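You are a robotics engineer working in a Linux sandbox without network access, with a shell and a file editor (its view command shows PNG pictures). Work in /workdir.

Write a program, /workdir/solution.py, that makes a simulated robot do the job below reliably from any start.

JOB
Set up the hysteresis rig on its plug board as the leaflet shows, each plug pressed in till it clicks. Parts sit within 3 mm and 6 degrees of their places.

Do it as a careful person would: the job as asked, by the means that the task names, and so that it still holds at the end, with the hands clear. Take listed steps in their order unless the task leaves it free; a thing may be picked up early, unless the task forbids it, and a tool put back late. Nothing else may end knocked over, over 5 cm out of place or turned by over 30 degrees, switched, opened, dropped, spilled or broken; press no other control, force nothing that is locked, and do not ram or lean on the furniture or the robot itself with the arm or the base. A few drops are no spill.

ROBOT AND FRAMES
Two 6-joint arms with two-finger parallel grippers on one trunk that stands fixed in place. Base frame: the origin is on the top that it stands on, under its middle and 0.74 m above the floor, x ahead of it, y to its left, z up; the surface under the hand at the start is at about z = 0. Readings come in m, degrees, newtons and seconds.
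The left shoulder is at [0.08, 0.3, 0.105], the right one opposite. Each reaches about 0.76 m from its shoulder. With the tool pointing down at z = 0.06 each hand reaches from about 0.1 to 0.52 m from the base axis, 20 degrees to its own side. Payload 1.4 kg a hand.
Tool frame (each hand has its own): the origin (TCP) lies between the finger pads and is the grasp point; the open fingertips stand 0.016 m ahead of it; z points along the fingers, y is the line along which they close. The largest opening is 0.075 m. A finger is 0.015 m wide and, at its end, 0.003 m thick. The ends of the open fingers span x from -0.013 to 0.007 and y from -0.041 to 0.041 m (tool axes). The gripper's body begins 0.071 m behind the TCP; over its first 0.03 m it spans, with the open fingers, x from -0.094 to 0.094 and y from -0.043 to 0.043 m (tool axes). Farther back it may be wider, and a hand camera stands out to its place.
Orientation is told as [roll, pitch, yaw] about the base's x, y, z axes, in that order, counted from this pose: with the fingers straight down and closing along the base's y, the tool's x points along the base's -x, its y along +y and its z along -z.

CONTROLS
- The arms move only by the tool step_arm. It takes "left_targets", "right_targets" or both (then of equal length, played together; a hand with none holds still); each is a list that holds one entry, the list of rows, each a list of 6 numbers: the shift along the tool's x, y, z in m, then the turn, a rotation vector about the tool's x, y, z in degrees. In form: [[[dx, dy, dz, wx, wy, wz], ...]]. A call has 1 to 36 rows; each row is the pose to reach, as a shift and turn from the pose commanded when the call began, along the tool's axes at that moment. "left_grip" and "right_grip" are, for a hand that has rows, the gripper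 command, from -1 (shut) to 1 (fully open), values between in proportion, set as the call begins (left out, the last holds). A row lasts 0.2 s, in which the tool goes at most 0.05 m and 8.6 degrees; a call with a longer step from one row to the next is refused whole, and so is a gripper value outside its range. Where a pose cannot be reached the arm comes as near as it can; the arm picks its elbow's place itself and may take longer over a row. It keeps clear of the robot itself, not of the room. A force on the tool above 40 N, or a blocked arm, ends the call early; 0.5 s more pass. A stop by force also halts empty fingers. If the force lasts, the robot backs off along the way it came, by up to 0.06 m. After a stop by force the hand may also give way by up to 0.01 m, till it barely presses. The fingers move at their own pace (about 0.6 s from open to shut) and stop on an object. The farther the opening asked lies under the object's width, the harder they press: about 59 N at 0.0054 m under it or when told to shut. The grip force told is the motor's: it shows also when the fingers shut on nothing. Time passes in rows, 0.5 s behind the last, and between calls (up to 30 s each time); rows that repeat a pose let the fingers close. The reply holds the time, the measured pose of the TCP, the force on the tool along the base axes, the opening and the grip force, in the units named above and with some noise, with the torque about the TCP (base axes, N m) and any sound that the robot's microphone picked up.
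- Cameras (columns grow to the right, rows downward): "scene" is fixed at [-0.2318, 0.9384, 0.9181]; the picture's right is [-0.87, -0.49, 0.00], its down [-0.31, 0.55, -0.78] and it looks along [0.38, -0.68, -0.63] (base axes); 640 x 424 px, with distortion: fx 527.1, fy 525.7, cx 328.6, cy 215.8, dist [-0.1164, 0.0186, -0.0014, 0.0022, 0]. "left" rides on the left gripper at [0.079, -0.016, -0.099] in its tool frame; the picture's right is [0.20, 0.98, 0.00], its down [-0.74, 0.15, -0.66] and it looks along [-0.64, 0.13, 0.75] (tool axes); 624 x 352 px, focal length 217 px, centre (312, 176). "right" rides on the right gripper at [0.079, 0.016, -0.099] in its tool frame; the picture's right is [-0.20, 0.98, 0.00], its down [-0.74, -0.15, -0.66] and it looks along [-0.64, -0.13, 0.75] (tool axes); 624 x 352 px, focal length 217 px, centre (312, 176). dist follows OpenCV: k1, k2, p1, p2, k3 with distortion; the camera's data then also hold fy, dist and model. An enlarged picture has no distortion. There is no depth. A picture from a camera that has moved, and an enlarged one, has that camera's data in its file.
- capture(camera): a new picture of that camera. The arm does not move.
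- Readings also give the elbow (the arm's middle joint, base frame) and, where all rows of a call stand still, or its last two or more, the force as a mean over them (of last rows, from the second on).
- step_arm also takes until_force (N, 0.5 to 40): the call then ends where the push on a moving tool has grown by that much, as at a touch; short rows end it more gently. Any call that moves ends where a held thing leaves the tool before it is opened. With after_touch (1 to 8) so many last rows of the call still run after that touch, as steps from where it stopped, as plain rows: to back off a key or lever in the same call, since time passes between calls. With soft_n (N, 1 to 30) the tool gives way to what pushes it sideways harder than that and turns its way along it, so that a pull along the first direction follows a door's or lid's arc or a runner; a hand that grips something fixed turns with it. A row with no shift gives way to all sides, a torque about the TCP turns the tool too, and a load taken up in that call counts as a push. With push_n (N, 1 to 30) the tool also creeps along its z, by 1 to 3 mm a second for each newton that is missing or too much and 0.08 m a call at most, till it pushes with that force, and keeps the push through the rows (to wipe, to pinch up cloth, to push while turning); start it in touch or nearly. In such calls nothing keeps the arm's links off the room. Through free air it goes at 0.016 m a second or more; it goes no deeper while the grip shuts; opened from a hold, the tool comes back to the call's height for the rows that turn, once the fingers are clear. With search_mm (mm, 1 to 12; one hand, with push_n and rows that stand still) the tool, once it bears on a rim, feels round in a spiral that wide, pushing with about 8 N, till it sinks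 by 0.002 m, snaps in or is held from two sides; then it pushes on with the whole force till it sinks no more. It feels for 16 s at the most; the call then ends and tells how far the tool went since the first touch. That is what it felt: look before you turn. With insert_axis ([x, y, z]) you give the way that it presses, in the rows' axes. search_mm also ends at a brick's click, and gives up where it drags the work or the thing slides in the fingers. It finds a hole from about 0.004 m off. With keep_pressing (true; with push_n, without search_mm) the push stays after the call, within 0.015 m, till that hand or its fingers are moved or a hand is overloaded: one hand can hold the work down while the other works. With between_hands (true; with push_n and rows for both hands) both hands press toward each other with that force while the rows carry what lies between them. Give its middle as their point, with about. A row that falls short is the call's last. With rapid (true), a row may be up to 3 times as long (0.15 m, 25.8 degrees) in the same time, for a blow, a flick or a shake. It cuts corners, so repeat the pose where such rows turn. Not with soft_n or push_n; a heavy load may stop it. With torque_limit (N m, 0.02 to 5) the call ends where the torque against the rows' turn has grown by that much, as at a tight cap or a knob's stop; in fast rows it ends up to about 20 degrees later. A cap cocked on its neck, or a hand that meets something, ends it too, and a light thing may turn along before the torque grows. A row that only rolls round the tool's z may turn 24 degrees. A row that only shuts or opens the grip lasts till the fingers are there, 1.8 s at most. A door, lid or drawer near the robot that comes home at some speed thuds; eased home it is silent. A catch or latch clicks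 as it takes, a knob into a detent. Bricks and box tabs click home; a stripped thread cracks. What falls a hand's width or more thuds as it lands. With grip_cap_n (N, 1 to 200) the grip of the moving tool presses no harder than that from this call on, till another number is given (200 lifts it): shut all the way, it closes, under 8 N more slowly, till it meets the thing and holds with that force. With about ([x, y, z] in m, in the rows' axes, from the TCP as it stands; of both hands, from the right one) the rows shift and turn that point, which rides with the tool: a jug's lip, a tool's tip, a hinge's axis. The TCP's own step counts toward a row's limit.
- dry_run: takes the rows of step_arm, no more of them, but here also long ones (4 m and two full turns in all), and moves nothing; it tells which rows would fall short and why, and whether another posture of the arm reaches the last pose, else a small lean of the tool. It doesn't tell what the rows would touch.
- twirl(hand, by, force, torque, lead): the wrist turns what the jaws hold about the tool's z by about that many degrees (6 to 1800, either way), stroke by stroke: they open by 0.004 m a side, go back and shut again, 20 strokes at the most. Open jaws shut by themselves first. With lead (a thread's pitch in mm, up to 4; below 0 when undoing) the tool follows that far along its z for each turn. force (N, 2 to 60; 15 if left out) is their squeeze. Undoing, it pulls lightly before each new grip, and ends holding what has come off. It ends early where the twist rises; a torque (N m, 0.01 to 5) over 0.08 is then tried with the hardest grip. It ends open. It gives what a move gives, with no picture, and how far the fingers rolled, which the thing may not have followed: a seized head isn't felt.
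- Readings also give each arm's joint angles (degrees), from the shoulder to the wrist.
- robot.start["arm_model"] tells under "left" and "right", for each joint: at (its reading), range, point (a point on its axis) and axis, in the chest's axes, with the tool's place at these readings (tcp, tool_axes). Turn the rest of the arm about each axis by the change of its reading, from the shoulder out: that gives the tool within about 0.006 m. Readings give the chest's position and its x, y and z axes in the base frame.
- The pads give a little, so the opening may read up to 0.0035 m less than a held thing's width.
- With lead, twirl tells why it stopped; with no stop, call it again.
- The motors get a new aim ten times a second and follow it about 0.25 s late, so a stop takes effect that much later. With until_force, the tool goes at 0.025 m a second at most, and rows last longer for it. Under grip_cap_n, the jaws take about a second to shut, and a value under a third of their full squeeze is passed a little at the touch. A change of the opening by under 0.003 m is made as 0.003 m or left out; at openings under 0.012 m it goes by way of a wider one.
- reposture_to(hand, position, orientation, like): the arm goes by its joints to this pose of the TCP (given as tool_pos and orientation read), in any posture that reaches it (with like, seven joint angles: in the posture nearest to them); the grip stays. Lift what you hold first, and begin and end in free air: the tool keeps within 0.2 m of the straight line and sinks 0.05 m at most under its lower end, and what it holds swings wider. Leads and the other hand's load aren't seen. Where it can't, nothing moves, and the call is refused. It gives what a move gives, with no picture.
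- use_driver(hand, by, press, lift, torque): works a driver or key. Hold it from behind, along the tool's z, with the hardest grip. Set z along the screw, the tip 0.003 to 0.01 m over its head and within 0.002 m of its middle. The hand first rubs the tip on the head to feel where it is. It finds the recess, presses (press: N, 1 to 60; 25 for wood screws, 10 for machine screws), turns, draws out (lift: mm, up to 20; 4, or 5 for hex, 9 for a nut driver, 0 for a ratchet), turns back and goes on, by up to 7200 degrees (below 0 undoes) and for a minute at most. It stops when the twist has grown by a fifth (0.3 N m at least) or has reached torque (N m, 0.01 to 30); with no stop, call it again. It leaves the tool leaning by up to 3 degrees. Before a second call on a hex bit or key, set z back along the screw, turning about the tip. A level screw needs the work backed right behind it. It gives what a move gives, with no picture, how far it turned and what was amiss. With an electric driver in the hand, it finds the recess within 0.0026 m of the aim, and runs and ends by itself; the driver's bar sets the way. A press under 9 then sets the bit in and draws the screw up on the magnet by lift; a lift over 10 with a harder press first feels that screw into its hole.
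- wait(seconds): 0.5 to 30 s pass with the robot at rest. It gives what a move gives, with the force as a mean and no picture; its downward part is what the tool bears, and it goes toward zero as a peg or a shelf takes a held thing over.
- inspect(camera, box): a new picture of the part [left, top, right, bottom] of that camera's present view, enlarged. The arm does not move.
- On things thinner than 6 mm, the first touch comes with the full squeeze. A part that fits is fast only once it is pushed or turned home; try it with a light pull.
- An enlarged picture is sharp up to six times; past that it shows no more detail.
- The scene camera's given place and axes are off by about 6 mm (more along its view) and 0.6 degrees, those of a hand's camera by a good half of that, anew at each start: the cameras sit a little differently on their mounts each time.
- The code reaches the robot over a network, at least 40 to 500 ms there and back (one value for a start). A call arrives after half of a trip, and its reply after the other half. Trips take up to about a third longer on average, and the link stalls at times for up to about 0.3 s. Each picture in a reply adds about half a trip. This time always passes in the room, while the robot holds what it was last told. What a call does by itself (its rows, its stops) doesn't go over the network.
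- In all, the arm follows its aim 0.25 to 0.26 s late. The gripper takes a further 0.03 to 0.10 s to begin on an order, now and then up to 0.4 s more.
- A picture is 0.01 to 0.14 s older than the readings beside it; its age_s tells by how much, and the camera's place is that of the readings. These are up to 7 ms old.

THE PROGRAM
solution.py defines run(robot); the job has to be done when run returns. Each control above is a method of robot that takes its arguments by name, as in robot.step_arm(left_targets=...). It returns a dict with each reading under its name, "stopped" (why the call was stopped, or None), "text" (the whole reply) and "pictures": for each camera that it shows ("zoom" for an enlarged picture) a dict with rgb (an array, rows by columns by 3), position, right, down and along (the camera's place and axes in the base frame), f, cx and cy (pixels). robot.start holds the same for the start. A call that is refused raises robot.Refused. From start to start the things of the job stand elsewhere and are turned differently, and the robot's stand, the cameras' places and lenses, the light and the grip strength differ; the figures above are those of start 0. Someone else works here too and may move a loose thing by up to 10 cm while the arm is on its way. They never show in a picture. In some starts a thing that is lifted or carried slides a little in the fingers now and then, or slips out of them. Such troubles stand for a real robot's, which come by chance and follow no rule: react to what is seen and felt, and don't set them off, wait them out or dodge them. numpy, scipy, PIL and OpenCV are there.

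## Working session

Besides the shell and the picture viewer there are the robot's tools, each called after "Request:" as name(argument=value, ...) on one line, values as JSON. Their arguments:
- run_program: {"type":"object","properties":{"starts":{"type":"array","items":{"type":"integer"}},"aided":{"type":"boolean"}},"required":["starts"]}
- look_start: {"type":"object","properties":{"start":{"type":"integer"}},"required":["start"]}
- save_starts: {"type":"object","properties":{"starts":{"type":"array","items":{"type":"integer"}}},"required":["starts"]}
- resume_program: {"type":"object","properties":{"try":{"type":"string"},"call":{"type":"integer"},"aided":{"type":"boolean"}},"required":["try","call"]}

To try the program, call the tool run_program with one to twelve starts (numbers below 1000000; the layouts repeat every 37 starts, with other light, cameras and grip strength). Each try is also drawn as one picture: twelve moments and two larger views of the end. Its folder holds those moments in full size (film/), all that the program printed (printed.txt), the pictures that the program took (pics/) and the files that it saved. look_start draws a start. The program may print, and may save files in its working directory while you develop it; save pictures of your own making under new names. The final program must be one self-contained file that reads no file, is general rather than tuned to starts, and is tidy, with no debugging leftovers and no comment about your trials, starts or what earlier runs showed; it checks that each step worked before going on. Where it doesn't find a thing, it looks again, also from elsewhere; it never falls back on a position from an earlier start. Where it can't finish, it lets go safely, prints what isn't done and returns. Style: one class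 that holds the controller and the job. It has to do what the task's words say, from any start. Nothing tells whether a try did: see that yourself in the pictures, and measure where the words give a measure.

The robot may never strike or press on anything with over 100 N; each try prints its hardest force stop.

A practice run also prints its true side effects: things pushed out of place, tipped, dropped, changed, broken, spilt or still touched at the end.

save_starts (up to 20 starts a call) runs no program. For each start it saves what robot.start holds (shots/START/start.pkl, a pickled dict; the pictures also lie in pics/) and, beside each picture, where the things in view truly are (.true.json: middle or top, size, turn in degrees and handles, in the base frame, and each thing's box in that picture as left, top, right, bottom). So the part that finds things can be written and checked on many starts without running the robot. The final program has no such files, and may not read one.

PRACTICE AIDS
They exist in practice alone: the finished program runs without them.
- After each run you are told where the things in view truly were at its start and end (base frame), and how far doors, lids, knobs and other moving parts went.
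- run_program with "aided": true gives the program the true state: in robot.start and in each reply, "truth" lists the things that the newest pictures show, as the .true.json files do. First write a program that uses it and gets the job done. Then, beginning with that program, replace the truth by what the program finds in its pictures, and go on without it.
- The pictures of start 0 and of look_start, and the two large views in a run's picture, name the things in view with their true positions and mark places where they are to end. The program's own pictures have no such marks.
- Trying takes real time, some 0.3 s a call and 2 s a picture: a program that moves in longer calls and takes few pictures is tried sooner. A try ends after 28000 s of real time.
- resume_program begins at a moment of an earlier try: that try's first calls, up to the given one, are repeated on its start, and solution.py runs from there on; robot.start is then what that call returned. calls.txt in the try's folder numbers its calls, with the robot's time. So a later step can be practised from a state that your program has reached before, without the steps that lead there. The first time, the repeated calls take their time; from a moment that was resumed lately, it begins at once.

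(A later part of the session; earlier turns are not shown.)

```bash
cd /workdir; sed -n 420,680p src/g_rig.py
```

```text
                      for axis, *spread in ((sight, (1, 0.5, 0.25), (0.3, 0.4, 0.3)), (tool[2], (0.5, 0.5, 5), (0.3, 1.5, 0.3))))
        moved = np.linalg.norm(carry(slid.pose - pose, shape.middle[None]))
        found = slid if slid.merit > kept.merit + 0.12 and moved > 2 * MM else kept
        self.trace_fit(view, held.part.kind, pose, found, [], f"held({slid.merit - kept.merit:.2f})")  #D
        if found.score < 0.15:
            raise RuntimeError(f"the {NAMES[held.part.kind]} does not show in the fingers")
        held.grasp = inverse(found.pose) @ tool
        distance, angle = apart(pose, found.pose)
        if distance > 9 * MM or angle > 10:
            raise RuntimeError(f"the {NAMES[held.part.kind]} has slid in the fingers")
        weigh_ends(view, held.part, found.pose, [])
        self.trace(" credit", value=held.part.credit)  #D
        if held.part.credit < -CERTAIN:
            flip = lookalikes(held.part.kind, np.eye(4))[0]
            held.grasp, held.planned, held.part.credit = flip @ held.grasp, flip @ held.planned, CERTAIN / 2
            raise RuntimeError(f"the {NAMES[held.part.kind]} has its pins at the other end")

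    def look_at_held(self):
        hand, shape = self.held.hand, SHAPES[self.held.part.kind]
        middle = carry(self.tool(hand) @ inverse(self.held.grasp), shape.middle[None])[0]
        self.sight_held(self.look(hand, middle, 0.05 + 2 * shape.half.max()))

    # ------------------------------------------------------------ planning

    def places_for(self, part, goal, maps, count):
        """The goal in every way round, and so many places where the part could be set down on its way."""
        places = [Record(pose=pose, on="board", goal=goal, extra=0) for pose in (self.ways_round(goal) if goal else ())]
        if count and goal and part.kind in SOCKETS:
            places += [Record(pose=seat @ turn(2, way), on=name, goal=None, extra=1)
                       for name, seat in plug_seats(self.slabs) for way in (0, 180)
                       if name == "block" and all(apart(seat, other.pose)[0] > 0.03 for other in self.standing(part))]
        if count:
            centre = self.tool(self.held.hand)[:3, 3] if self.held else middle_of(part)
            trials = [*self.stations.get(part.kind, []), *resting_places(part.kind, centre, 6 * count, self.rng)]
            places += [Record(pose=pose, on=None, goal=None, extra=0.5 + (pose[2, 3] > BOARD_TOP * MM and part.kind in SOCKETS))
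                       for pose in on_free_ground(part.kind, np.maximum(maps.exact, maps.cloth), trials)[:count + 200]]
        return places

    def place_costs(self, maps, hand, kind, grasps, places, gap=FINGER_GAPS[1], strict=True):
        """The cost of each place with each grasp; sockets have to be in the camera's view, and failures are shunned.

        Plans are strict about limits, so that they still hold when the part lies a little differently in the fingers.
        """
        poses, seated = np.array([place.pose for place in places]), np.array([place.on is not None for place in places])
        lifts = np.where(seated, ENTRY[kind] + 0.018, 0.03)
        costs = np.concatenate([handling_costs(maps, self.arms[hand], grasps, poses[i:i + 50], lifts[i:i + 50], gap, strict)
                                for i in range(0, len(poses), 50)])
        dip = camera_dip(poses, grasps)
        seeing = np.where(dip > (0.33 if strict else 0.28), 5 * np.maximum(0.62 - dip, 0), np.inf)
        costs += np.where(seated[:, None], seeing, 2.5 * np.maximum(0.45 - dip, 0))
        for failed in (tool for own, tool in self.shunned if own == hand):
            for i in np.flatnonzero(np.linalg.norm(poses[:, :3, 3] - failed[:3, 3], axis=1) < 0.09):
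                tools = inverse(failed) @ poses[i] @ grasps.tool
                alike = (np.linalg.norm(tools[:, :3, 3], axis=1) < 0.02) & (np.trace(tools[:, :3, :3], axis1=1, axis2=2) > 2.85)
                costs[i] += 2 * alike
        return costs

    def maps(self, part):
        """Height maps of everything but this part, with more and more room kept round the things."""
        exact = self.heights(part)
        return Record(exact=exact, tight=widened(exact, MM), roomy=widened(exact, 3 * MM), wide=widened(exact, 6 * MM),
                      cloth=self.cloth, parked=self.parked)

    def plan(self, part, goal, count):
        """The cheapest chain of transfers that takes a part to its goal: its cost and its first grasp."""
        maps, grasps = self.maps(part), GRASPS[part.kind]
        if not self.held:
            roomy, tight = (np.hstack([self.place_costs(maps, hand, part.kind, grasps, [part], gap)[0] for hand in HANDS])
                            for gap in FINGER_GAPS[1:])
            if tight.min() == roomy.min() == np.inf:
                return Record(cost=np.inf)
        places = self.places_for(part, goal, maps, count)
        costs = np.hstack([self.place_costs(maps, hand, part.kind, grasps, places) for hand in HANDS])
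        arrived, holding = costs_to_go(costs, places)
        plan = Record(part=part, goal=goal, places=places, arrived=arrived, maps=maps)
        if self.held:
            plan.cost = self.best_place(plan)[0]
            return plan
        totals = np.minimum(roomy, tight + 0.7) + holding
        hand, index = divmod(totals.argmin(), len(grasps.tool))
        plan.next = places[(costs[:, totals.argmin()] + arrived).argmin()]
        plan.cost, plan.hand, plan.grasp, plan.width = totals.min(), HANDS[hand], grasps.tool[index], grasps.width[index]
        return plan

    def best_place(self, plan):
        """The cheapest of the plan's places for the part as it lies in the fingers, and its cost."""
        held = self.held
        grasp = Record(outline=SHAPES[held.part.kind].outline, tool=held.grasp[None], width=np.array([held.width]),
                       cost=np.zeros(1))
        lowered = Record(**{**vars(plan.maps), "tight": plan.maps.tight - 1.5 * MM})
        roomy, tight = (self.place_costs(maps, held.hand, held.part.kind, grasp, plan.places, gap, False)[:, 0]
                        for maps, gap in zip((plan.maps, lowered), FINGER_GAPS[1:]))
        totals = np.minimum(roomy, tight + 0.7) + plan.arrived
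        totals[[held.doubted and place.on is not None for place in plan.places]] = np.inf
        return totals.min(), plan.places[totals.argmin()]

    def best_plan(self, goals):
        """A plan for one of these goals, or None; those farthest from the plug block's arm come first."""
        for goal in sorted(goals, key=lambda goal: -np.linalg.norm((self.slabs["board"] @ goal.pose)[:3, 3] - arm_root("right"))):
            parts = [part for part in ([self.held.part] if self.held else self.loose_parts()) if part.kind == goal.kind]
            best = Record(cost=np.inf)
            for count, good_enough in ((0, 5), (400, 10), (1600, np.inf)):
                best = min([best] + [self.plan(part, goal, count) for part in parts], key=lambda plan: plan.cost)
                if best.cost < good_enough:
                    useful = [place.pose for place, cost in zip(best.places, best.arrived) if not place.on and cost < best.cost]
                    self.stations = {goal.kind: useful[-200:]}
                    return best
        return None

    def finger_gap(self, heights, hand, tool, width):
        """The widest gap beside a part that the fingers have room for."""
        gaps = [gap for gap in FINGER_GAPS if headroom(heights, carry(tool, gripper_points(hand, width + 2 * gap))) > 0]
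        return max(gaps, default=FINGER_GAPS[-1])

    # ------------------------------------------------------------ handling

    def pick(self, plan):
        """Takes the part up; returns False if it lies so differently that a new plan is needed."""
        hand, part, grasp = plan.hand, plan.part, plan.grasp
        planned = part.pose @ grasp
        gap = self.finger_gap(plan.maps.roomy, hand, planned, plan.width)
        gap = max(gap, min(self.finger_gap(plan.maps.tight, hand, planned, plan.width), FINGER_GAPS[1]))
        self.trace("pick", part.kind, hand=hand, cost=plan.cost, tool=planned, width=plan.width, gap=gap, on=part.on)  #D
        self.shunned.append((hand, planned))
        self.travel(hand, joints_for(self.arms[hand], planned @ shift(z=-BACK_OFF)), plan.width + 2 * gap)
        tool = self.sight(hand, part) @ grasp
        distance, angle = apart(planned, tool)
        if distance > 8 * MM or angle > 12:
            self.shunned.pop()
            return False
        self.way_out[hand] = tool @ shift(z=-BACK_OFF)
        self.line(hand, tool @ shift(z=-0.026))
        tool = self.sight(hand, part, again=True) @ grasp
        self.line(hand, tool @ shift(z=-0.022))
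        self.line(hand, tool, 0.008, touching=True)
        if np.linalg.norm(self.read[hand][:3, 3] - self.aim[hand][:3, 3]) > 5 * MM:
            raise RuntimeError(f"the fingers do not get round the {NAMES[part.kind]}")
        measured = between_pads(inverse(self.sight(hand, part, again=True)) @ self.tool(hand), grasp)
        self.set_fingers(hand, 0)
        if abs(self.width[hand] + MM - plan.width) > 3.5 * MM:
            self.set_fingers(hand, min(plan.width, self.width[hand] + 0.02) + 2 * gap)
            raise RuntimeError(f"the fingers do not shut squarely on the {NAMES[part.kind]}")
        self.held = Record(hand=hand, part=part, grasp=measured, planned=grasp, width=plan.width, origin=tool,
                           troubles=0, doubted=False)
        self.way_out[hand], part.on = shift(z=ENTRY[part.kind] + 0.018 if part.on else 0.03) @ tool, None
        self.leave(hand)
        self.look_at_held()
        self.shunned.pop()
        return True

    def bring(self, pose, pace=0.02, **options):
        """Moves the held part straight to a pose."""
        self.line(self.held.hand, pose @ self.held.grasp, pace, **options)

    def release(self, pose, heights):
        """Lets the part go where it is and draws the hand back."""
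        held = self.held
        tool = pose @ held.grasp
        self.set_fingers(held.hand, held.width + 2 * self.finger_gap(heights, held.hand, self.tool(held.hand), held.width))
        self.held, self.way_out[held.hand] = None, tool @ shift(z=-BACK_OFF)
        self.leave(held.hand)

    def set_down(self, place, heights):
        """Sets the held part down on flat ground."""
        hand, part, pose = self.held.hand, self.held.part, place.pose
        self.shunned.append((hand, pose @ self.held.grasp))
        self.travel(hand, joints_for(self.arms[hand], shift(z=0.03) @ pose @ self.held.grasp))
        self.look_at_held()
        self.way_out[hand] = shift(z=0.03) @ pose @ self.held.grasp
        self.bring(shift(z=6 * MM) @ pose)
        for depth in (1.5 * MM, 3.5 * MM):
            self.bring(shift(z=-depth) @ pose, 0.004, touching=True)
            if self.lag(hand) > MM:
                break
        if self.lag(hand) > 9 * MM:
            raise RuntimeError(f"something is in the way of the {NAMES[part.kind]}")
        self.shunned.pop()
        pose = shift(z=self.lag(hand) - depth) @ pose
        self.bring(pose, touching=True)
        part.pose = place.pose
        self.release(pose, heights)

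    def sight_target(self, place, seat):
        """Where the hand sees the held part's seat; the part is measured in the same view."""
        hand, kind = self.held.hand, self.held.part.kind
        point = (self.slabs[place.on] @ seat @ shift(z=ENTRY[kind] / 2))[:3, 3]
        view = self.look(hand, point, 0.11 if kind in SOCKETS else 0.16)
        self.sight_held(view)
        slab = self.sight_slab(view, place.on)
        if kind in SOCKETS or kind == "core":
            return slab @ seat
        core = next(part for part in self.parts if part.kind == "core")
        change = slab @ inverse(self.slabs["board"])
        obstacles = placed(solids_of(self.slabs, self.standing(core)), change) + self.load_solids(hand)
        pose = slab @ CORE_SEAT
        found = refit(view, SHAPES["core"], pose, pose, (0.6, 0.6, 0.2), (0.5, 0.15, 0.6), obstacles, self.rng)
        self.trace_fit(view, "core", slab @ CORE_SEAT, found, obstacles)  #D
        return (found.pose @ inverse(CORE_SEAT) if found.score > 0.4 else slab) @ seat

    def line_up(self, place, seat):
        """Hovers with the part just over its seat till two looks agree; returns the seat as the hand sees it."""
        hand, hover = self.held.hand, shift(z=ENTRY[self.held.part.kind] + 5 * MM)
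        target = self.sight_target(place, seat)
        for _ in range(4):
            before = target @ self.held.grasp
            self.ease_to(hand, target @ hover @ self.held.grasp)
            target = self.sight_target(place, seat)
            distance, angle = apart(before, target @ self.held.grasp)
            self.trace("line up", distance=distance / MM, angle=angle)  #D
            if distance < 2 * MM and angle < 1.5:
                break
        return target

    def lower(self, target, heights):
        """Lowers the part by these heights over its seat; returns where it went in, or None if it is held up."""
        hand = self.held.hand
        for index, height in enumerate(heights):
            self.bring(target @ shift(z=height), 0.005, touching=True)
            self.trace("feel", height=height / MM, lag=self.lag(hand) / MM)  #D
            if self.lag(hand) > (1.6 * BLOCKED if index else BLOCKED):
                return None
            target = shift(*0.5 * (self.read[hand] - self.aim[hand])[:2, 3]) @ target
        return target

    def dab_in(self, place, seat):
        """Dabs the plug at its socket till it sinks in; each miss is looked at and tells where to try next."""
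        hand, pins = self.held.hand, ENTRY["link"]
        misses, drift = [], np.zeros(3)
        for dab in range(MOST_DABS if place.goal else MOST_DABS // 2):
            if dab % 6 == 0:
                target = self.line_up(place, seat)
            aimed = likeliest_socket(self.held.grasp[:3, 1], misses, self.rng)
            x, y, yaw = aimed - drift
            spot = target @ shift(x * MM, y * MM) @ turn(2, yaw)
            self.ease_to(hand, spot @ shift(z=pins + 4 * MM) @ self.held.grasp, touching=True)
            entered = self.lower(spot, [pins - 7 * MM])
            if entered is not None:
                return entered
            self.bear(hand, spot @ shift(z=pins - 5 * MM) @ self.held.grasp, 9)
            reached = inverse(self.sight_target(place, seat)) @ self.tool(hand) @ inverse(self.held.grasp) @ shift(z=-pins)
            self.trace("miss" if reached[2, 3] > -4 * MM else "sunk", aimed=aimed, at=offset_of(reached), off=twist_of(reached)[2:5] / (MM, DEG, DEG))  #D
            if reached[2, 3] < -4 * MM:
                return shift(*((self.tool(hand) @ inverse(self.held.grasp))[:2, 3] - spot[:2, 3]) / 2) @ spot
            stray = offset_of(reached) - aimed
            misses += [aimed + stray] + [aimed] * bool(misfit(stray) > 1.5)
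            drift += 0.3 * np.clip(stray, -3, 3)
            rising = spot @ np.array([shift(z=pins), shift(z=pins + 8 * MM)]) @ self.held.grasp
            self.follow(hand, joints_for(self.arms[hand], rising), 0.02, touching=True)
        return None

    def slide_in(self, place, seat):
        """Tips the part into its close-fitting seat, by one corner after another till it sinks in."""
        hand, kind = self.held.hand, self.held.part.kind
        heights, points, first = self.heights(), gripper_points(hand, self.width[hand]), ENTRY[kind] - 7 * MM

        def way(signs):
            return tipped_way(self.arms[hand], kind, target, self.held.grasp, signs)

        def room(signs):
            joints = way(signs)
            clear = arm_is_clear(heights, self.arms[hand], np.nan_to_num(joints[:2]), points).all()
```

```bash
cd /workdir; sed -n 680,900p src/g_rig.py
```

```text
            clear = arm_is_clear(heights, self.arms[hand], np.nan_to_num(joints[:2]), points).all()
            return min(joint_room(joints).min(), body_room(hand, joints, points).min() / MM - 3) if clear else -1

        target = self.sight_target(place, seat)
        corners = sorted(itertools.product((-1, 1), repeat=2), key=room, reverse=True)
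        for signs in ([signs for signs in corners if room(signs) > 1] * MOST_TIPS)[:MOST_TIPS]:
            self.follow(hand, way(signs)[:1], 0.02, touching=True)
            for _ in range(2):
                target = self.sight_target(place, seat)
                self.ease_to(hand, true_tool(self.arms[hand], way(signs)[0]))
            for joints in way(signs)[1:]:
                self.follow(hand, [joints], 0.006, touching=True)
            entered = self.lower(target, np.linspace(first, 0, 1 + int(np.ceil(first / 0.011 - 0.01))))
            self.trace("tipped", signs=signs, room=room(signs), entered=entered is not None)  #D
            if entered is not None:
                return entered
            self.bring(target @ shift(z=ENTRY[kind] + 0.01), 0.008, touching=True)
        return None

    def press(self, hand, tool):
        """Presses down at this pose, harder and harder, till a plug clicks, and eases off again."""
        for force in range(8, 37, 4):
            if not self.clicked and self.reply[hand + "_force"][2] < 31:
                self.bear(hand, shift(z=PROUD) @ tool, force)
                last = force  #D
        self.trace("press", depth=locals().get("last", 0), clicked=self.clicked, force=self.reply[hand + "_force"], off=dd(tool, self.tool(hand)))  #D
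        self.follow(hand, [joints_for(self.arms[hand], tool)], 0.012, touching=True)

    def touch(self, hand, part, poke):
        """Brings the shut fingertips just over a part; returns the pose in which they touch it."""
        self.trace("poke", part.kind, hand=hand, tool=part.pose @ poke)  #D
        self.shunned.append((hand, part.pose @ poke))
        self.travel(hand, joints_for(self.arms[hand], part.pose @ poke @ shift(z=-BACK_OFF)))
        self.way_out[hand] = part.pose @ poke @ shift(z=-BACK_OFF)
        tool = self.sight(hand, part) @ poke
        self.line(hand, shift(z=0.014) @ tool, **self.grip(hand, 0))
        self.line(hand, shift(z=2 * MM) @ tool, 0.008, touching=True)
        return tool

    def lift_off(self, hand, tool):
        self.line(hand, shift(z=0.014) @ tool, touching=True)
        self.line(hand, self.way_out.pop(hand), **self.grip(hand, LOOKING))

    def press_home(self, goal):
        """Presses a plug that stands in its socket with the shut fingertips, as nearly from above as an arm can."""
        plug, maps = goal.part, self.maps(goal.part)
        costs = np.array([self.place_costs(maps, hand, plug.kind, POKES, [plug], 0)[0] for hand in HANDS])
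        if costs.min() == np.inf:
            raise RuntimeError(f"no way to press the {NAMES[plug.kind]}")
        hand, self.clicked = HANDS[costs.min(1).argmin()], False
        tool = self.touch(hand, plug, POKES.tool[costs.min(0).argmin()])
        self.press(hand, shift(z=-self.height_of(goal)) @ tool)
        self.lift_off(hand, tool)
        self.sight(hand, plug)
        self.trace("poked", clicked=self.clicked, height=self.height_of(goal) / MM)  #D
        # A plug that stands low and stays silent under two pressings has clicked before, unheard.
        goal.pokes += 1
        goal.home = self.clicked or (goal.pokes > 1 and abs(self.height_of(goal)) < 0.6 * PROUD)
        if not goal.home:
            raise RuntimeError(f"the {NAMES[plug.kind]} does not click")

    def drag(self, part):
        """Draws a part that no hand can get round, with the shut fingertips on its top, to where it can be taken."""
        kind, around, over = part.kind, self.maps(part), self.maps(None)
        body, outline = carry(part.pose, SHAPES[kind].solids[0].corners), carry(part.pose, SHAPES[kind].outline)
        top = shift(*body.mean(0)[:2], body[:, 2].max() - PLUG_TOP)
        moves = [move for move in DRAGS
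                 if headroom(around.exact, outline + np.linspace(0, move[:3, 3], 6)[1:, None]).min() > -2 * MM]
        ends, tops = ([Record(pose=move @ pose, on=None) for move in (np.eye(4), *moves)]
                      for pose in (part.pose, shift(z=4 * MM) @ top))
        taking = np.hstack([self.place_costs(around, hand, kind, GRASPS[kind], ends, FINGER_GAPS[0]) for hand in HANDS])
        touching = np.array([self.place_costs(over, hand, kind, POKES, tops, 0) for hand in HANDS])
        costs = (touching[:, :1] + touching - logsumexp(-taking, axis=1)[:, None])[:, 1:]
        if not np.isfinite(costs).any():
            return
        side, move, poke = np.unravel_index(costs.argmin(), costs.shape)
        hand, move = HANDS[side], moves[move]
        tool = self.touch(hand, part, inverse(part.pose) @ top @ POKES.tool[poke])
        self.bear(hand, tool, 6)
        self.bear(hand, move @ tool, 6)
        self.trace("dragged", move=move, force=self.reply[hand + "_force"], off=dd(move @ tool, self.tool(hand)))  #D
        part.pose, self.way_out[hand] = move @ part.pose, move @ self.way_out[hand]
        self.lift_off(hand, move @ tool)

    def height_of(self, goal):
        """How far a goal's part was last seen to stand above its place."""
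        return (inverse(self.slabs["board"] @ goal.pose) @ goal.part.pose)[2, 3]

    def insert(self, place, heights):
        """Puts the held part into a socket, into the cradle or onto the core; if it will not go in, it stays held."""
        hand, part = self.held.hand, self.held.part
        seat, above = inverse(self.slabs[place.on]) @ place.pose, shift(z=ENTRY[part.kind] + 0.018)
        self.shunned.append((hand, place.pose @ self.held.grasp))
        self.travel(hand, joints_for(self.arms[hand], place.pose @ above @ self.held.grasp))
        self.way_out[hand], self.clicked = place.pose @ above @ self.held.grasp, False
        target = (self.dab_in if part.kind in SOCKETS else self.slide_in)(place, seat)
        clicks = place.goal is not None and part.kind in SOCKETS
        if target is not None and clicks:
            self.press(hand, target @ self.held.grasp)
        elif target is not None:
            self.bring(target @ shift(z=-1.5 * MM), 0.004, touching=True)
        if target is None or self.lag(hand) > 9 * MM:
            self.trace("REFUSED", part.kind, lag=self.lag(hand) / MM)  #D
            self.held.doubted = True
            return self.leave(hand)
        self.shunned.pop()
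        part.pose, part.on = self.slabs[place.on] @ seat, place.on
        if clicks:
            place.goal.part, place.goal.home = part, self.clicked
        self.release(target, heights)
        if not clicks:
            self.sight(hand, part)
            self.claim(part)
        self.trace("placed", part.kind, on=place.on, goal=place.goal and place.goal.home, clicked=self.clicked, miss=twist_of(inverse(self.slabs[place.on] @ seat) @ part.pose) / (MM, MM, MM, DEG, DEG, DEG))  #D

    def transfer(self, goals):
        """Brings a part to one of these goals, or one station nearer to it."""
        if self.held and (self.held.troubles > 1 or all(goal.kind != self.held.part.kind for goal in goals)):
            self.put_away()
            raise RuntimeError("a part had to be put aside")
        plan = self.best_plan(goals)
        if plan and not self.held:
            if not self.pick(plan):
                return
            if self.best_place(plan)[0] > plan.cost:
                self.shunned.append((plan.hand, plan.next.pose @ plan.grasp))
                plan = self.best_plan([plan.goal])
        if not plan:
            stuck = [part for part in self.loose_parts() if any(goal.kind == part.kind for goal in goals)]
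            if stuck and not self.held:
                self.drag(stuck[self.rng.integers(len(stuck))])
            raise RuntimeError("there was no way to bring the " + " or the ".join(sorted({NAMES[goal.kind] for goal in goals})))
        place = self.best_place(plan)[1]
        self.trace("place", plan.part.kind, cost=self.best_place(plan)[0], on=place.on, goal=place.goal is not None, pose=place.pose, tool=place.pose @ self.held.grasp)  #D
        (self.insert if place.on else self.set_down)(place, plan.maps.roomy)

    def put_away(self):
        """Sets the held part down on free ground by feel, however it lies in the fingers."""
        hand, part = self.held.hand, self.held.part
        maps = self.maps(part)
        places = self.places_for(part, None, maps, 1500)
        cost, place = self.best_place(Record(places=places, arrived=np.array([3 * place.extra for place in places]), maps=maps))
        tool = place.pose @ self.held.grasp if cost < np.inf else self.held.origin
        self.travel(hand, joints_for(self.arms[hand], shift(z=0.03) @ tool))
        self.way_out[hand] = shift(z=0.03) @ tool
        for height in np.arange(0.022, -0.009, -0.002):
            self.line(hand, shift(z=height) @ tool, touching=True)
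            if self.lag(hand) > 3 * MM or self.reply[hand + "_force"][2] > 8:
                break
        part.pose = self.tool(hand) @ inverse(self.held.grasp)
        self.release(part.pose, maps.tight)

    # ------------------------------------------------------------ the job

    def recover(self):
        """Gets both hands out of where they are, and notes whether the part is still held."""
        if self.held:
            self.held.troubles += 1
            self.set_fingers(self.held.hand, 0)
            if self.width[self.held.hand] < 0.006:
                self.parts = self.standing()
                self.held = None
        for hand in HANDS:
            self.leave(hand)

    def advance(self):
        """Does the next thing that the leaflet asks for; returns False once everything is seen to be in place."""
        for step in self.steps:
            undone = [goal for goal in step if not goal.home]
            standing = [goal for goal in undone if goal.part]
            if standing and not self.held:
                self.press_home(standing[0])
            elif undone:
                self.transfer([goal for goal in undone if not goal.part])
            if undone:
                return True
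        self.check_goals(self.look_around((self.slabs["board"] @ shift(z=0.05))[:3, 3], 3, 0.3))
        if not all(goal.home for goal in self.goals()):
            raise RuntimeError("a part has left its place")
        return False

    def work(self):
        troubles, surveyed = 0, False
        for _ in range(MOST_TRANSFERS):
            try:
                if not surveyed:
                    self.recover()
                    self.survey()
                    surveyed = True
                if not self.advance():
                    break
            except Exception as trouble:
                print("Looking again:", trouble)
                self.trace("TROUBLE", str(trouble), "" if type(trouble) is RuntimeError else traceback.format_exc())  #D
                troubles, surveyed = troubles + 1, False
                if troubles >= MOST_TROUBLES:
                    break
        self.finish()

    def finish(self):
        """Lets go of what is held, takes the hands clear and tells what is not done."""
        self.attempt(self.recover)
        if self.held:
            self.attempt(self.put_away)
        for hand in HANDS:
            self.attempt(self.park, hand)
        undone = [NAMES[goal.kind] for goal in self.goals() if not goal.home]
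        print("Not in place: " + ", ".join(undone) if undone else "The hysteresis rig is set up.")

    def attempt(self, action, *arguments):
        try:
            action(*arguments)
        except Exception as trouble:
            print("While taking the hands clear:", trouble)


def run(robot):
    HysteresisRig(robot).work()
```

```bash
cd /workdir; cat src/f_plan.py
```

```text
# ---------------------------------------------------------------- free room

MAP_LOW, MAP_CELL, MAP_SIZE = np.array([-0.3, -1.0]), MM, (1200, 2000)


def surface(solids, spacing):
    """Points on the surfaces of convex solids, about so far apart."""
    points = []
    for solid in solids:
        for triangle in solid.corners[ConvexHull(solid.corners).simplices]:
            count = int(np.linalg.norm(triangle - np.roll(triangle, 1, 0), axis=1).max() / spacing * 2) + 1
            points += [np.array([i, j, count - i - j]) @ triangle / count for i in range(count + 1) for j in range(count + 1 - i)]
    points = np.array(points)
    kept = list(np.unique(np.concatenate([s.corners for s in solids]).round(5), axis=0))
    distance = np.linalg.norm(points[:, None] - kept, axis=2).min(1)
    while distance.max() > spacing * 0.75:
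        kept.append(points[distance.argmax()])
        distance = np.minimum(distance, np.linalg.norm(points - kept[-1], axis=1))
    return np.array(kept)


FINGER_POINTS = np.r_[surface(FINGERS[1][:1], 8 * MM), surface(FINGERS[1][1:], 20 * MM)]
BODY_POINTS = {hand: np.r_[surface(PALM[:1], 30 * MM), surface(PALM[1:], 45 * MM), surface(CAMERA[hand] + STALK[hand], 22 * MM)]
               for hand in HANDS}
LINK_SOLIDS = {1: cuboid(-38, 38, -42, 42, -40, 300), 2: cuboid(-85, 32, -36, 36, -30, 280), 3: cuboid(-97, 35, -36, 36, 10, 105)}
LINK_POINTS = {link: surface([solid], 60 * MM) for link, solid in LINK_SOLIDS.items()}
# What the robot keeps its left hand clear of, as rods with two ends and a radius: upper arm, column, foot and trunk.
BODY_RODS = np.array([(0, 1, -8, -35, 8, 259, 42), (41, 304, 4, 60, 300, 96, 54), (70, 223, 44, 64, 382, 32, 33),
                      (18, 13, 0, -116, -5, 475, 25)]) * MM
BODY_ROOM = 7 * MM


def gripper_points(hand, *widths):
    """Points on the gripper, with its fingers at each of these openings."""
    finger = np.concatenate([FINGER_POINTS + (0, width / 2, 0) for width in widths])
    return np.r_[finger, finger * (1, -1, 1), BODY_POINTS[hand]]


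def arm_solids(arm, joints, width):
    links = true_links(arm, joints)
    return (sum((placed([solid], links[link]) for link, solid in LINK_SOLIDS.items()), [])
            + placed(gripper_solids(width) + CAMERA[arm.hand] + STALK[arm.hand], links[-1]))


def height_map(solids):
    """The height of the tallest solid over each cell of the table."""
    heights = np.zeros(MAP_SIZE, np.float32)
    for solid in sorted(solids, key=lambda solid: solid.corners[:, 2].max()):
        cells = ((solid.corners[:, :2] - MAP_LOW) / MAP_CELL * 16)[:, ::-1].round().astype(np.int32)
        cv2.fillConvexPoly(heights, cv2.convexHull(cells), float(solid.corners[:, 2].max()), shift=4)
    return heights


def widened(heights, margin):
    size = 2 * round(margin / MAP_CELL) + 1
    return cv2.dilate(heights, np.ones((size, size), np.uint8)) + margin


def vacated(heights, points, radius):
    """The map with a shaft cut round each of these points, known to be free, that lies buried in it."""
    heights = heights.copy()
    for point in points[points[:, 2] < heights_at(heights, points)]:
        low, high = (((point[:2] + way * radius - MAP_LOW) / MAP_CELL).round().astype(int) for way in (-1, 1))
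        shaft = heights[low[0]:high[0], low[1]:high[1]]
        shaft[:] = np.minimum(shaft, point[2] - 2 * MM)
    return heights


def heights_at(heights, points):
    cells = np.clip((points[..., :2] - MAP_LOW) / MAP_CELL + 0.5, 0, np.array(MAP_SIZE) - 1).astype(np.int32)
    return heights[cells[..., 0], cells[..., 1]]


def headroom(heights, points):
    """How far the points lie above the map, at the least, for each set of points."""
    return (points[..., 2] - heights_at(heights, points)).min(-1)


def leaflet_solids(pose):
    """The leaning leaflet as a flight of steps, with the room behind it."""
    steps = [cuboid(-215, 215, y, y + 10.2, -6, 1) for y in np.arange(-153, 153, 10.2)]
    return placed(steps + [cuboid(-215, 215, 150, 153, -130, 0)], pose)


def cloth_heights(colours, solids):
    """Mounds over the large coloured patches that no known thing explains."""
    cells = FLOOR_PLAN.size // 2
    share = colours.shares[:cells, [LABEL[name] for name in ("blue", "yellow", "red", "green")]].max(1)
    covered = ((share > 0.5) & (clearance(colours.points[:cells], solids) > 0.012)).reshape(FLOOR_PLAN.shape[:2]).astype(np.uint8)
    covered = cv2.morphologyEx(cv2.morphologyEx(covered, cv2.MORPH_CLOSE, np.ones((3, 3))), cv2.MORPH_OPEN, np.ones((7, 7)))
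    covered = cv2.dilate(covered, cv2.getStructuringElement(cv2.MORPH_ELLIPSE, (11, 11)))
    inside = cv2.distanceTransform(covered, cv2.DIST_L2, 3) * CELL
    corner = (FLOOR_PLAN[0, 0] - MAP_LOW) / MAP_CELL
    scale = np.array([[CELL / MAP_CELL, 0, corner[1]], [0, CELL / MAP_CELL, corner[0]]])
    return cv2.warpAffine(np.minimum(6 * inside, np.minimum(0.045 + 0.5 * inside, 0.09)), scale, MAP_SIZE[::-1])


def body_room(hand, joints, tool_points):
    """For each row of joint angles: how far the robot, going by its readings, takes the hand to be from its body."""
    links, room = link_poses(hand, joints), np.full(len(joints), np.inf)
    near = links[-1][:, 0, 3] < 0.35
    frames = [inverse(links[1][near]) @ links[-1][near]] + [links[-1][near]] * 3
    for rod, frame in zip(BODY_RODS, frames):
        points, axis = carry(frame, tool_points) * (1, SIDE[hand], 1) - rod[:3], rod[3:6] - rod[:3]
        points -= np.clip(points @ axis / (axis @ axis), 0, 1)[..., None] * axis
        room[near] = np.minimum(room[near], np.sqrt(np.einsum("ijk,ijk->ij", points, points).min(1)) - rod[6])
    return room


def arm_points(arm, joints, tool_points):
    """Where these points of the tool's frame are, and points on the wrist and the forearm."""
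    links = true_links(arm, joints)
    return np.concatenate([carry(links[-1], tool_points)] + [carry(links[link], LINK_POINTS[link]) for link in (2, 3)], -2)


def arm_is_clear(heights, arm, joints, tool_points, least_room=BODY_ROOM):
    """For each row of joint angles: is the arm above the map and off itself?"""
    clear = headroom(heights, arm_points(arm, joints, tool_points)) > 0
    clear[clear] = body_room(arm.hand, joints[clear], tool_points) > least_room
    return clear


def route(near_map, far_map, arm, start, goal, tool_points, rng):
    """Joint waypoints to the goal that keep well above the map, and just above it close to both ends; or None."""
    ends = true_tool(arm, np.array([start, goal]))
    near_room = min(BODY_ROOM, body_room(arm.hand, np.array([start, goal]), tool_points).min() - 2 * MM)

    def free(a, b):
        joints = np.linspace(a, b, int(abs(b - a).max()) + 3)[1:]
        probes = carry(true_tool(arm, joints), tool_points[::40])
        close = np.linalg.norm(probes[:, None] - carry(ends, tool_points[::40]), axis=3).max(2).min(1) < 0.055
        return all(arm_is_clear(heights, arm, joints[rows], tool_points, room).all()
                   for heights, room, rows in ((near_map, near_room, close), (far_map, BODY_ROOM, ~close)) if rows.any())

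    def length(*joints):
        return sum(np.linalg.norm((b - a) * (1, 1.5, 1, 0.6, 0.5, 0.3)) for a, b in zip(joints, joints[1:]))

    if free(start, goal):
        return [goal]
    exits = joints_for(arm, np.concatenate([np.r_[shift(z=rise) @ ends, ends @ shift(z=-rise)] for rise in (0.03, 0.05, 0.08)]))
    for spread in (2, 7, 20):
        vias = start + rng.uniform(-0.3, 1.3, (70, 1)).clip(0, 1) * (goal - start) + rng.normal(0, spread, (70, 6))
        vias[:, 1:3] -= rng.uniform(0, 15 + spread, (70, 1)) * (1, 0.3)
        vias = np.r_[exits, vias.clip(JOINT_LOW + 4, JOINT_HIGH - 4)]
        vias = vias[joint_room(vias) > 3]
        vias = vias[arm_is_clear(far_map, arm, vias, tool_points)]
        firsts, lasts = [via for via in vias if free(start, via)], [via for via in vias if free(via, goal)]
        for a, b in sorted(itertools.product(firsts, lasts), key=lambda pair: length(start, *pair, goal))[:150]:
            if free(a, b):
                return [a, b, goal]
    return None


def viewpoints(far_map, arm, mount, point, solids, tool_points, rng):
    """Joint angles at which the hand's camera has a near and free view of the point, with the camera's places."""
    count = 1500
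    aimed = turn(2, rng.uniform(0, 360, count)) @ turn(0, rng.uniform(125, 175, count)) @ turn(2, rng.uniform(0, 360, count))
    eyes = point - aimed[:, :3, 2] * rng.uniform(0.15, 0.26, (count, 1))
    cameras = aimed @ turn(0, -20)
    cameras[:, :3, 3] = eyes
    joints = joints_for(arm, cameras @ inverse(mount))
    keep = (joint_room(joints) > 5) & ~hidden(point, eyes, [s for s in solids if clearance(point[None], [s])[0] > 0])
    keep[keep] = arm_is_clear(far_map, arm, joints[keep], tool_points)
    return joints[keep], eyes[keep]


# ---------------------------------------------------------------- grasps and transfers

FINGER_GAPS = (7 * MM, 4.5 * MM, 2.5 * MM)
BACK_OFF, PLUG_TOP = 0.045, 0.028
ENTRY = {"core": 12 * MM, "yoke": 7 * MM, **dict.fromkeys(COILS, 50 * MM), **dict.fromkeys(SOCKETS, 14 * MM)}
# The ways up, as places in UPRIGHTS, in which a part may be set down; those that serve most often come twice.
RESTS = {"core": (0, 0, 4, 5), "yoke": (0,), **dict.fromkeys(COILS, (0, 0, 0, 2, 3, 4, 5)),
         **dict.fromkeys(SOCKETS, (2, 2, 3, 3, 4, 5))}
# A grip is the axis along which the fingers close, the point that they close on, the width, the room that the open
# fingers have to leave, and the spots of the pad (x, z, cost) that may lie on that point.
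PLUG_PADS = [(0, 6.5, 0), (0, 10, 0.15), (0, 13.5, 0.45)]
GRIPS = {"link": [(0, (0, 0, 14.5), 18, 3, PLUG_PADS), (1, (0, 0, 14.5), 36, 3, PLUG_PADS)]
         + [(2, (x, 0, 14), 28, 0.4, [(0, 16, 1), (7, 16, 1.3), (-5, 16, 1.3)]) for x in (-2.8, 2.8)],
         "red": [(axis, (0, 0, 8), 43, 3, [(0, 4, 0), (0, 10, 0.3)]) for axis in (0, 1)],
         "core": [(axis, (0, 0, z), 20, 3, [(0, 9, cost), (0, 13, cost + 0.3)]) for axis, z, cost in ((1, 13, 0), (2, 10, 0.5))]
         + [(axis, (x, 0, 53), 20, 3, [(0, 5, 0.6), (0, 9, 0.7), (0, 13, 0.9)]) for axis in (0, 1) for x in (-34, 34)],
         "yoke": [(axis, (0, 0, z), 20, 3, [(0, 6, cost), (0, 10, cost + 0.2)]) for axis, z, cost in ((1, 11, 0), (2, 10, 0.5))]}


def grasps_of(kind):
    """The tool's poses in the part's frame in which the hand fits round it, with their widths and costs."""
    shape, rows = SHAPES[kind], []
    for axis, point, width, room, pads in GRIPS[kind]:
        closing = (turn(2, -90), np.eye(4), turn(0, 90))[axis]
        opening = width * MM + 2 * FINGER_GAPS[1]
        points, solids = np.concatenate([gripper_points(hand, opening) for hand in HANDS]), gripper_solids(opening)
        for (x, z, cost), angle, flip in itertools.product(pads, np.arange(0, 360, 7.5), (0, 180)):
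            tool = shift(*np.array(point) * MM) @ closing @ turn(1, angle) @ turn(2, flip) @ shift(-x * MM, 0, -z * MM)
            gaps = np.r_[clearance(carry(tool, points), shape.solids), clearance(carry(inverse(tool), shape.skin), solids)]
            if gaps.min() > room * MM:
                rows.append((tool, width * MM, cost))
    return Record(outline=shape.outline, **dict(zip(("tool", "width", "cost"), map(np.array, zip(*rows)))))


def pokes():
    """The tool's poses in a plug's frame in which the shut fingertips bear on the middle of its top."""
    leaning = [turn(1, 180 + lean) @ shift(-np.interp(lean, (-5, 5), (7, -5)) * MM, 0, -0.016)
               for lean in np.arange(-45, 46, 7.5)]
    tools = np.array([shift(z=PLUG_TOP) @ turn(2, yaw) @ tool for yaw in range(0, 360, 15) for tool in leaning])
    return Record(outline=SHAPES["link"].outline, tool=tools, width=np.zeros(len(tools)), cost=3 * (1 + tools[:, 2, 2]))


GRASPS = {kind: grasps_of(kind) for kind in GRIPS}
GRASPS.update(dict.fromkeys(SOCKETS, GRASPS["link"]), blue=GRASPS["red"])
POKES = pokes()
DRAGS = [turn(2, way) @ shift(x=length) @ turn(2, -way) for way in range(0, 360, 30) for length in (0.02, 0.04)]


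def handling_costs(maps, arm, grasps, poses, lifts, gap, strict):
    """What it costs to take up or set down a part in each pose with each grasp; infinite where it cannot be done."""
    least_room, least_downward = (3.5, 0.49) if strict else (1.5, 0.38)
    costs, heights = np.full((len(poses), len(grasps.tool)), np.inf), np.maximum(maps.tight, maps.parked[OTHER[arm.hand]])
    downward = -poses[:, 2, :3] @ grasps.tool[:, :3, 2].T
    for width in np.unique(grasps.width):
        i, j = np.nonzero((downward > least_downward) & (grasps.width == width))
        tools = poses[i] @ grasps.tool[j]
        points = gripper_points(arm.hand, width + 2 * gap, width)
        keep = headroom(heights, carry(tools, points[::9])) > 0
        keep[keep] = joint_room(backward(arm.hand, inverse(arm.stand) @ tools[keep]) - arm.offset) > least_room
        i, j, tools = i[keep], j[keep], tools[keep]
        lifted = tools.copy()
        lifted[:, 2, 3] += lifts[i]
        joints = joints_for(arm, np.array([tools, lifted, tools @ shift(z=-BACK_OFF)]))
        room = joint_room(joints).min(0)
        keep = (room > least_room) & (abs(joints - joints[0]).max((0, 2)) < 45)
        for stage in joints:
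            keep[keep] = arm_is_clear(heights, arm, stage[keep], points)
        i, j, tools, joints, room = i[keep], j[keep], tools[keep], joints[0, keep], room[keep]
        body = carry(tools, points)
        near_sight, far_sight = (carry(tools, np.linspace((0, 0, 0.008), CAMERA_PLACE[arm.hand] - (0, 0, back), 14)[1:])
                                 for back in (0, 0.035))
        ground = carry(poses[i], grasps.outline)[..., 2].min(1)
        hindrances = ((0.35, maps.roomy, body), (0.35, maps.wide, body),
                      (1, maps.exact, near_sight), (3, maps.tight, far_sight), (3, maps.cloth, far_sight))
        costs[i, j] = (1 + grasps.cost[j] + (1 - downward[i, j]) + 0.06 * np.maximum(12 - room, 0)
                       + np.interp(-headroom(maps.cloth, body), (0, 0.001, 0.06), (0, 1.5, 15))
                       + np.interp(body_room(arm.hand, joints, points[::3]), (0.01, 0.03), (1.5, 0))
                       + 2 * (near_sight[:, -1, 2] < ground + 8 * MM)
                       + sum(cost * (headroom(things, probes) < 0) for cost, things, probes in hindrances))
    return costs


def camera_dip(poses, grasps):
    """The sine of the angle at which the hand's camera looks down on a part in each pose, for each grasp."""
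    return -poses[:, 2, :3] @ (grasps.tool[:, :3, :3] @ (-0.58, 0, 0.81)).T


def resting_places(kind, centre, count, rng):
    """Random poses in which the part would rest on the table: near the centre or between the arms."""
    shape, rests = SHAPES[kind], UPRIGHTS[list(RESTS[kind])]
    near, between = rng.normal(centre[:2], 0.13, (count, 2)), rng.normal((0.28, 0), 0.1, (count, 2))
    points = np.where(rng.random((count, 1)) < 0.5, near, between)
    poses = turn(2, rng.uniform(0, 360, count)) @ rests[rng.integers(0, len(rests), count)] @ shift(*-shape.middle)
    poses[:, :2, 3] += points
    return poses[(abs(points - (0.3, 0)) < (0.17, 0.5)).all(1)]


def on_free_ground(kind, heights, poses):
    """Those of the poses that have flat, free ground under and round them, set down on it."""
    shape = SHAPES[kind]
    low, high = shape.outline.min(0) - 8 * MM, shape.outline.max(0) + 8 * MM
    around = low + np.mgrid[0:1:7j, 0:1:7j, 0:1:7j].reshape(3, -1).T * (high - low)
    poses = np.array([pose for pose in poses if np.ptp(heights_at(heights, carry(pose, around))) < 0.1 * MM]).reshape(-1, 4, 4)
    ground = heights_at(heights, carry(poses, shape.middle[None]))[:, 0]
    poses[:, 2, 3] += ground - carry(poses, shape.outline)[..., 2].min(1)
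    return list(poses[np.isin((ground / MM).round(), (0, TRAY_TOP, BOARD_TOP))])


def costs_to_go(costs, places):
    """The least cost of the transfers to a goal: once a part has come to each place, and once it is held in each grasp."""
    extra = np.array([place.extra for place in places])
    arrived = np.where([place.goal is not None for place in places], 0, np.inf)
    for _ in range(4):
        arrived = np.minimum(arrived, extra + (costs + (costs + arrived[:, None]).min(0)).min(1))
    return arrived, (costs + arrived[:, None]).min(0)


# ---------------------------------------------------------------- feeling for a seat

GIVE = np.array([0.16, 0.16, 0.16, 4.5, 4.5, 4.5])  # How far each joint yields, in degrees for a newton metre.
FLEX = 0.17 * MM  # How far the links bend for a newton, unseen by the readings.
# A close fit is a corner of the mating faces, 1 if the part is the peg or -1 if it is the hole, and its two tilts.
FITS = {"core": ((44, 10, 0), 1, (2, 8)), "yoke": ((44, 10, -7), -1, (2, 8)), **dict.fromkeys(COILS, ((10, 10, -20), -1, (7, 7)))}
# A stage is that corner's shift towards its two walls and above the rim, the share left of each tilt, and two pushes.
STAGES = np.array([(-5, -5, 7, 1, 1, 0, 0), (-5, -5, -5, 1, 1, 0, 0), (3, -5, -5, 1, 1, 5, 0), (2, -5, -5.5, 0, 1, 4, 0),
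                   (0, 3, -6, 0, 1, 0, 5), (0, 2, -7, 0, 0, 0, 4)])


def pushing(hand, joints, force):
    """The joint angles to send for the tool to push with this force while it stands at these."""
    levers = (forward(hand, joints + 0.01 * np.eye(6)) - forward(hand, joints))[:, :3, 3] / (0.01 * DEG)
    return np.clip(joints + GIVE * (levers @ force), np.minimum(joints, JOINT_LOW), np.maximum(joints, JOINT_HIGH))


def tipped_way(arm, kind, seat, grasp, signs):
    """The joint angles, stage by stage, that tip one corner of a part into its seat, slide it home and right it."""
    corner, inward, tilts = FITS[kind]
    corner, rows = np.array(corner) * (*signs, 1) * MM, []
    for stage in STAGES:
        along, across = tilts * stage[3:5] * signs
        pose = (seat @ shift(*corner + np.r_[inward * stage[:2] * signs, stage[2]] * MM) @ shift(z=ENTRY[kind])
                @ turn(0, -across) @ turn(1, along) @ shift(*-corner))
        rows.append(pushing(arm.hand, joints_for(arm, pose @ grasp), seat[:3, :2] @ (inward * stage[5:] * signs)))
    return np.array(rows)


def between_pads(grasp, planned):
    """The grasp as the shut fingers make it: it differs from the planned one only within the plane of the pads."""
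    return planned @ pose_of(twist_of(inverse(planned) @ grasp) * (1, 0, 1, 0, 1, 0))


def offset_of(pose):
    """The sideways part of a small displacement: x and y in millimetres, yaw in degrees."""
    return twist_of(pose)[[0, 1, 5]] / (MM, MM, DEG)


def misfit(offsets):
    """How far these offsets take the worse pin of a plug off its hole, counted in what the hole catches."""
    return np.hypot(abs(offsets[..., 0]) + 9.5 * DEG * abs(offsets[..., 2]), offsets[..., 1]) / 1.4


def likeliest_socket(closing, misses, rng):
    """The offset at which a plug should go in, given those at which it did not; it is surest along the fingers' closing."""
    guesses = rng.standard_t(4, (3000, 3)) * (0.45, 1.1, 0.3) @ turn(2, np.arctan2(closing[1], closing[0]) / DEG)[:3, :3].T
    weights = np.ones(len(guesses))
    for miss in misses:
        weights *= 1 - 0.85 / (1 + misfit(guesses - miss) ** 8)
    trials = np.r_[np.zeros((1, 3)), guesses[rng.choice(len(guesses), 200, p=weights / weights.sum())]]
    return trials[(np.exp(-0.6 * misfit(trials[:, None] - guesses) ** 2) @ weights).argmax()]
```

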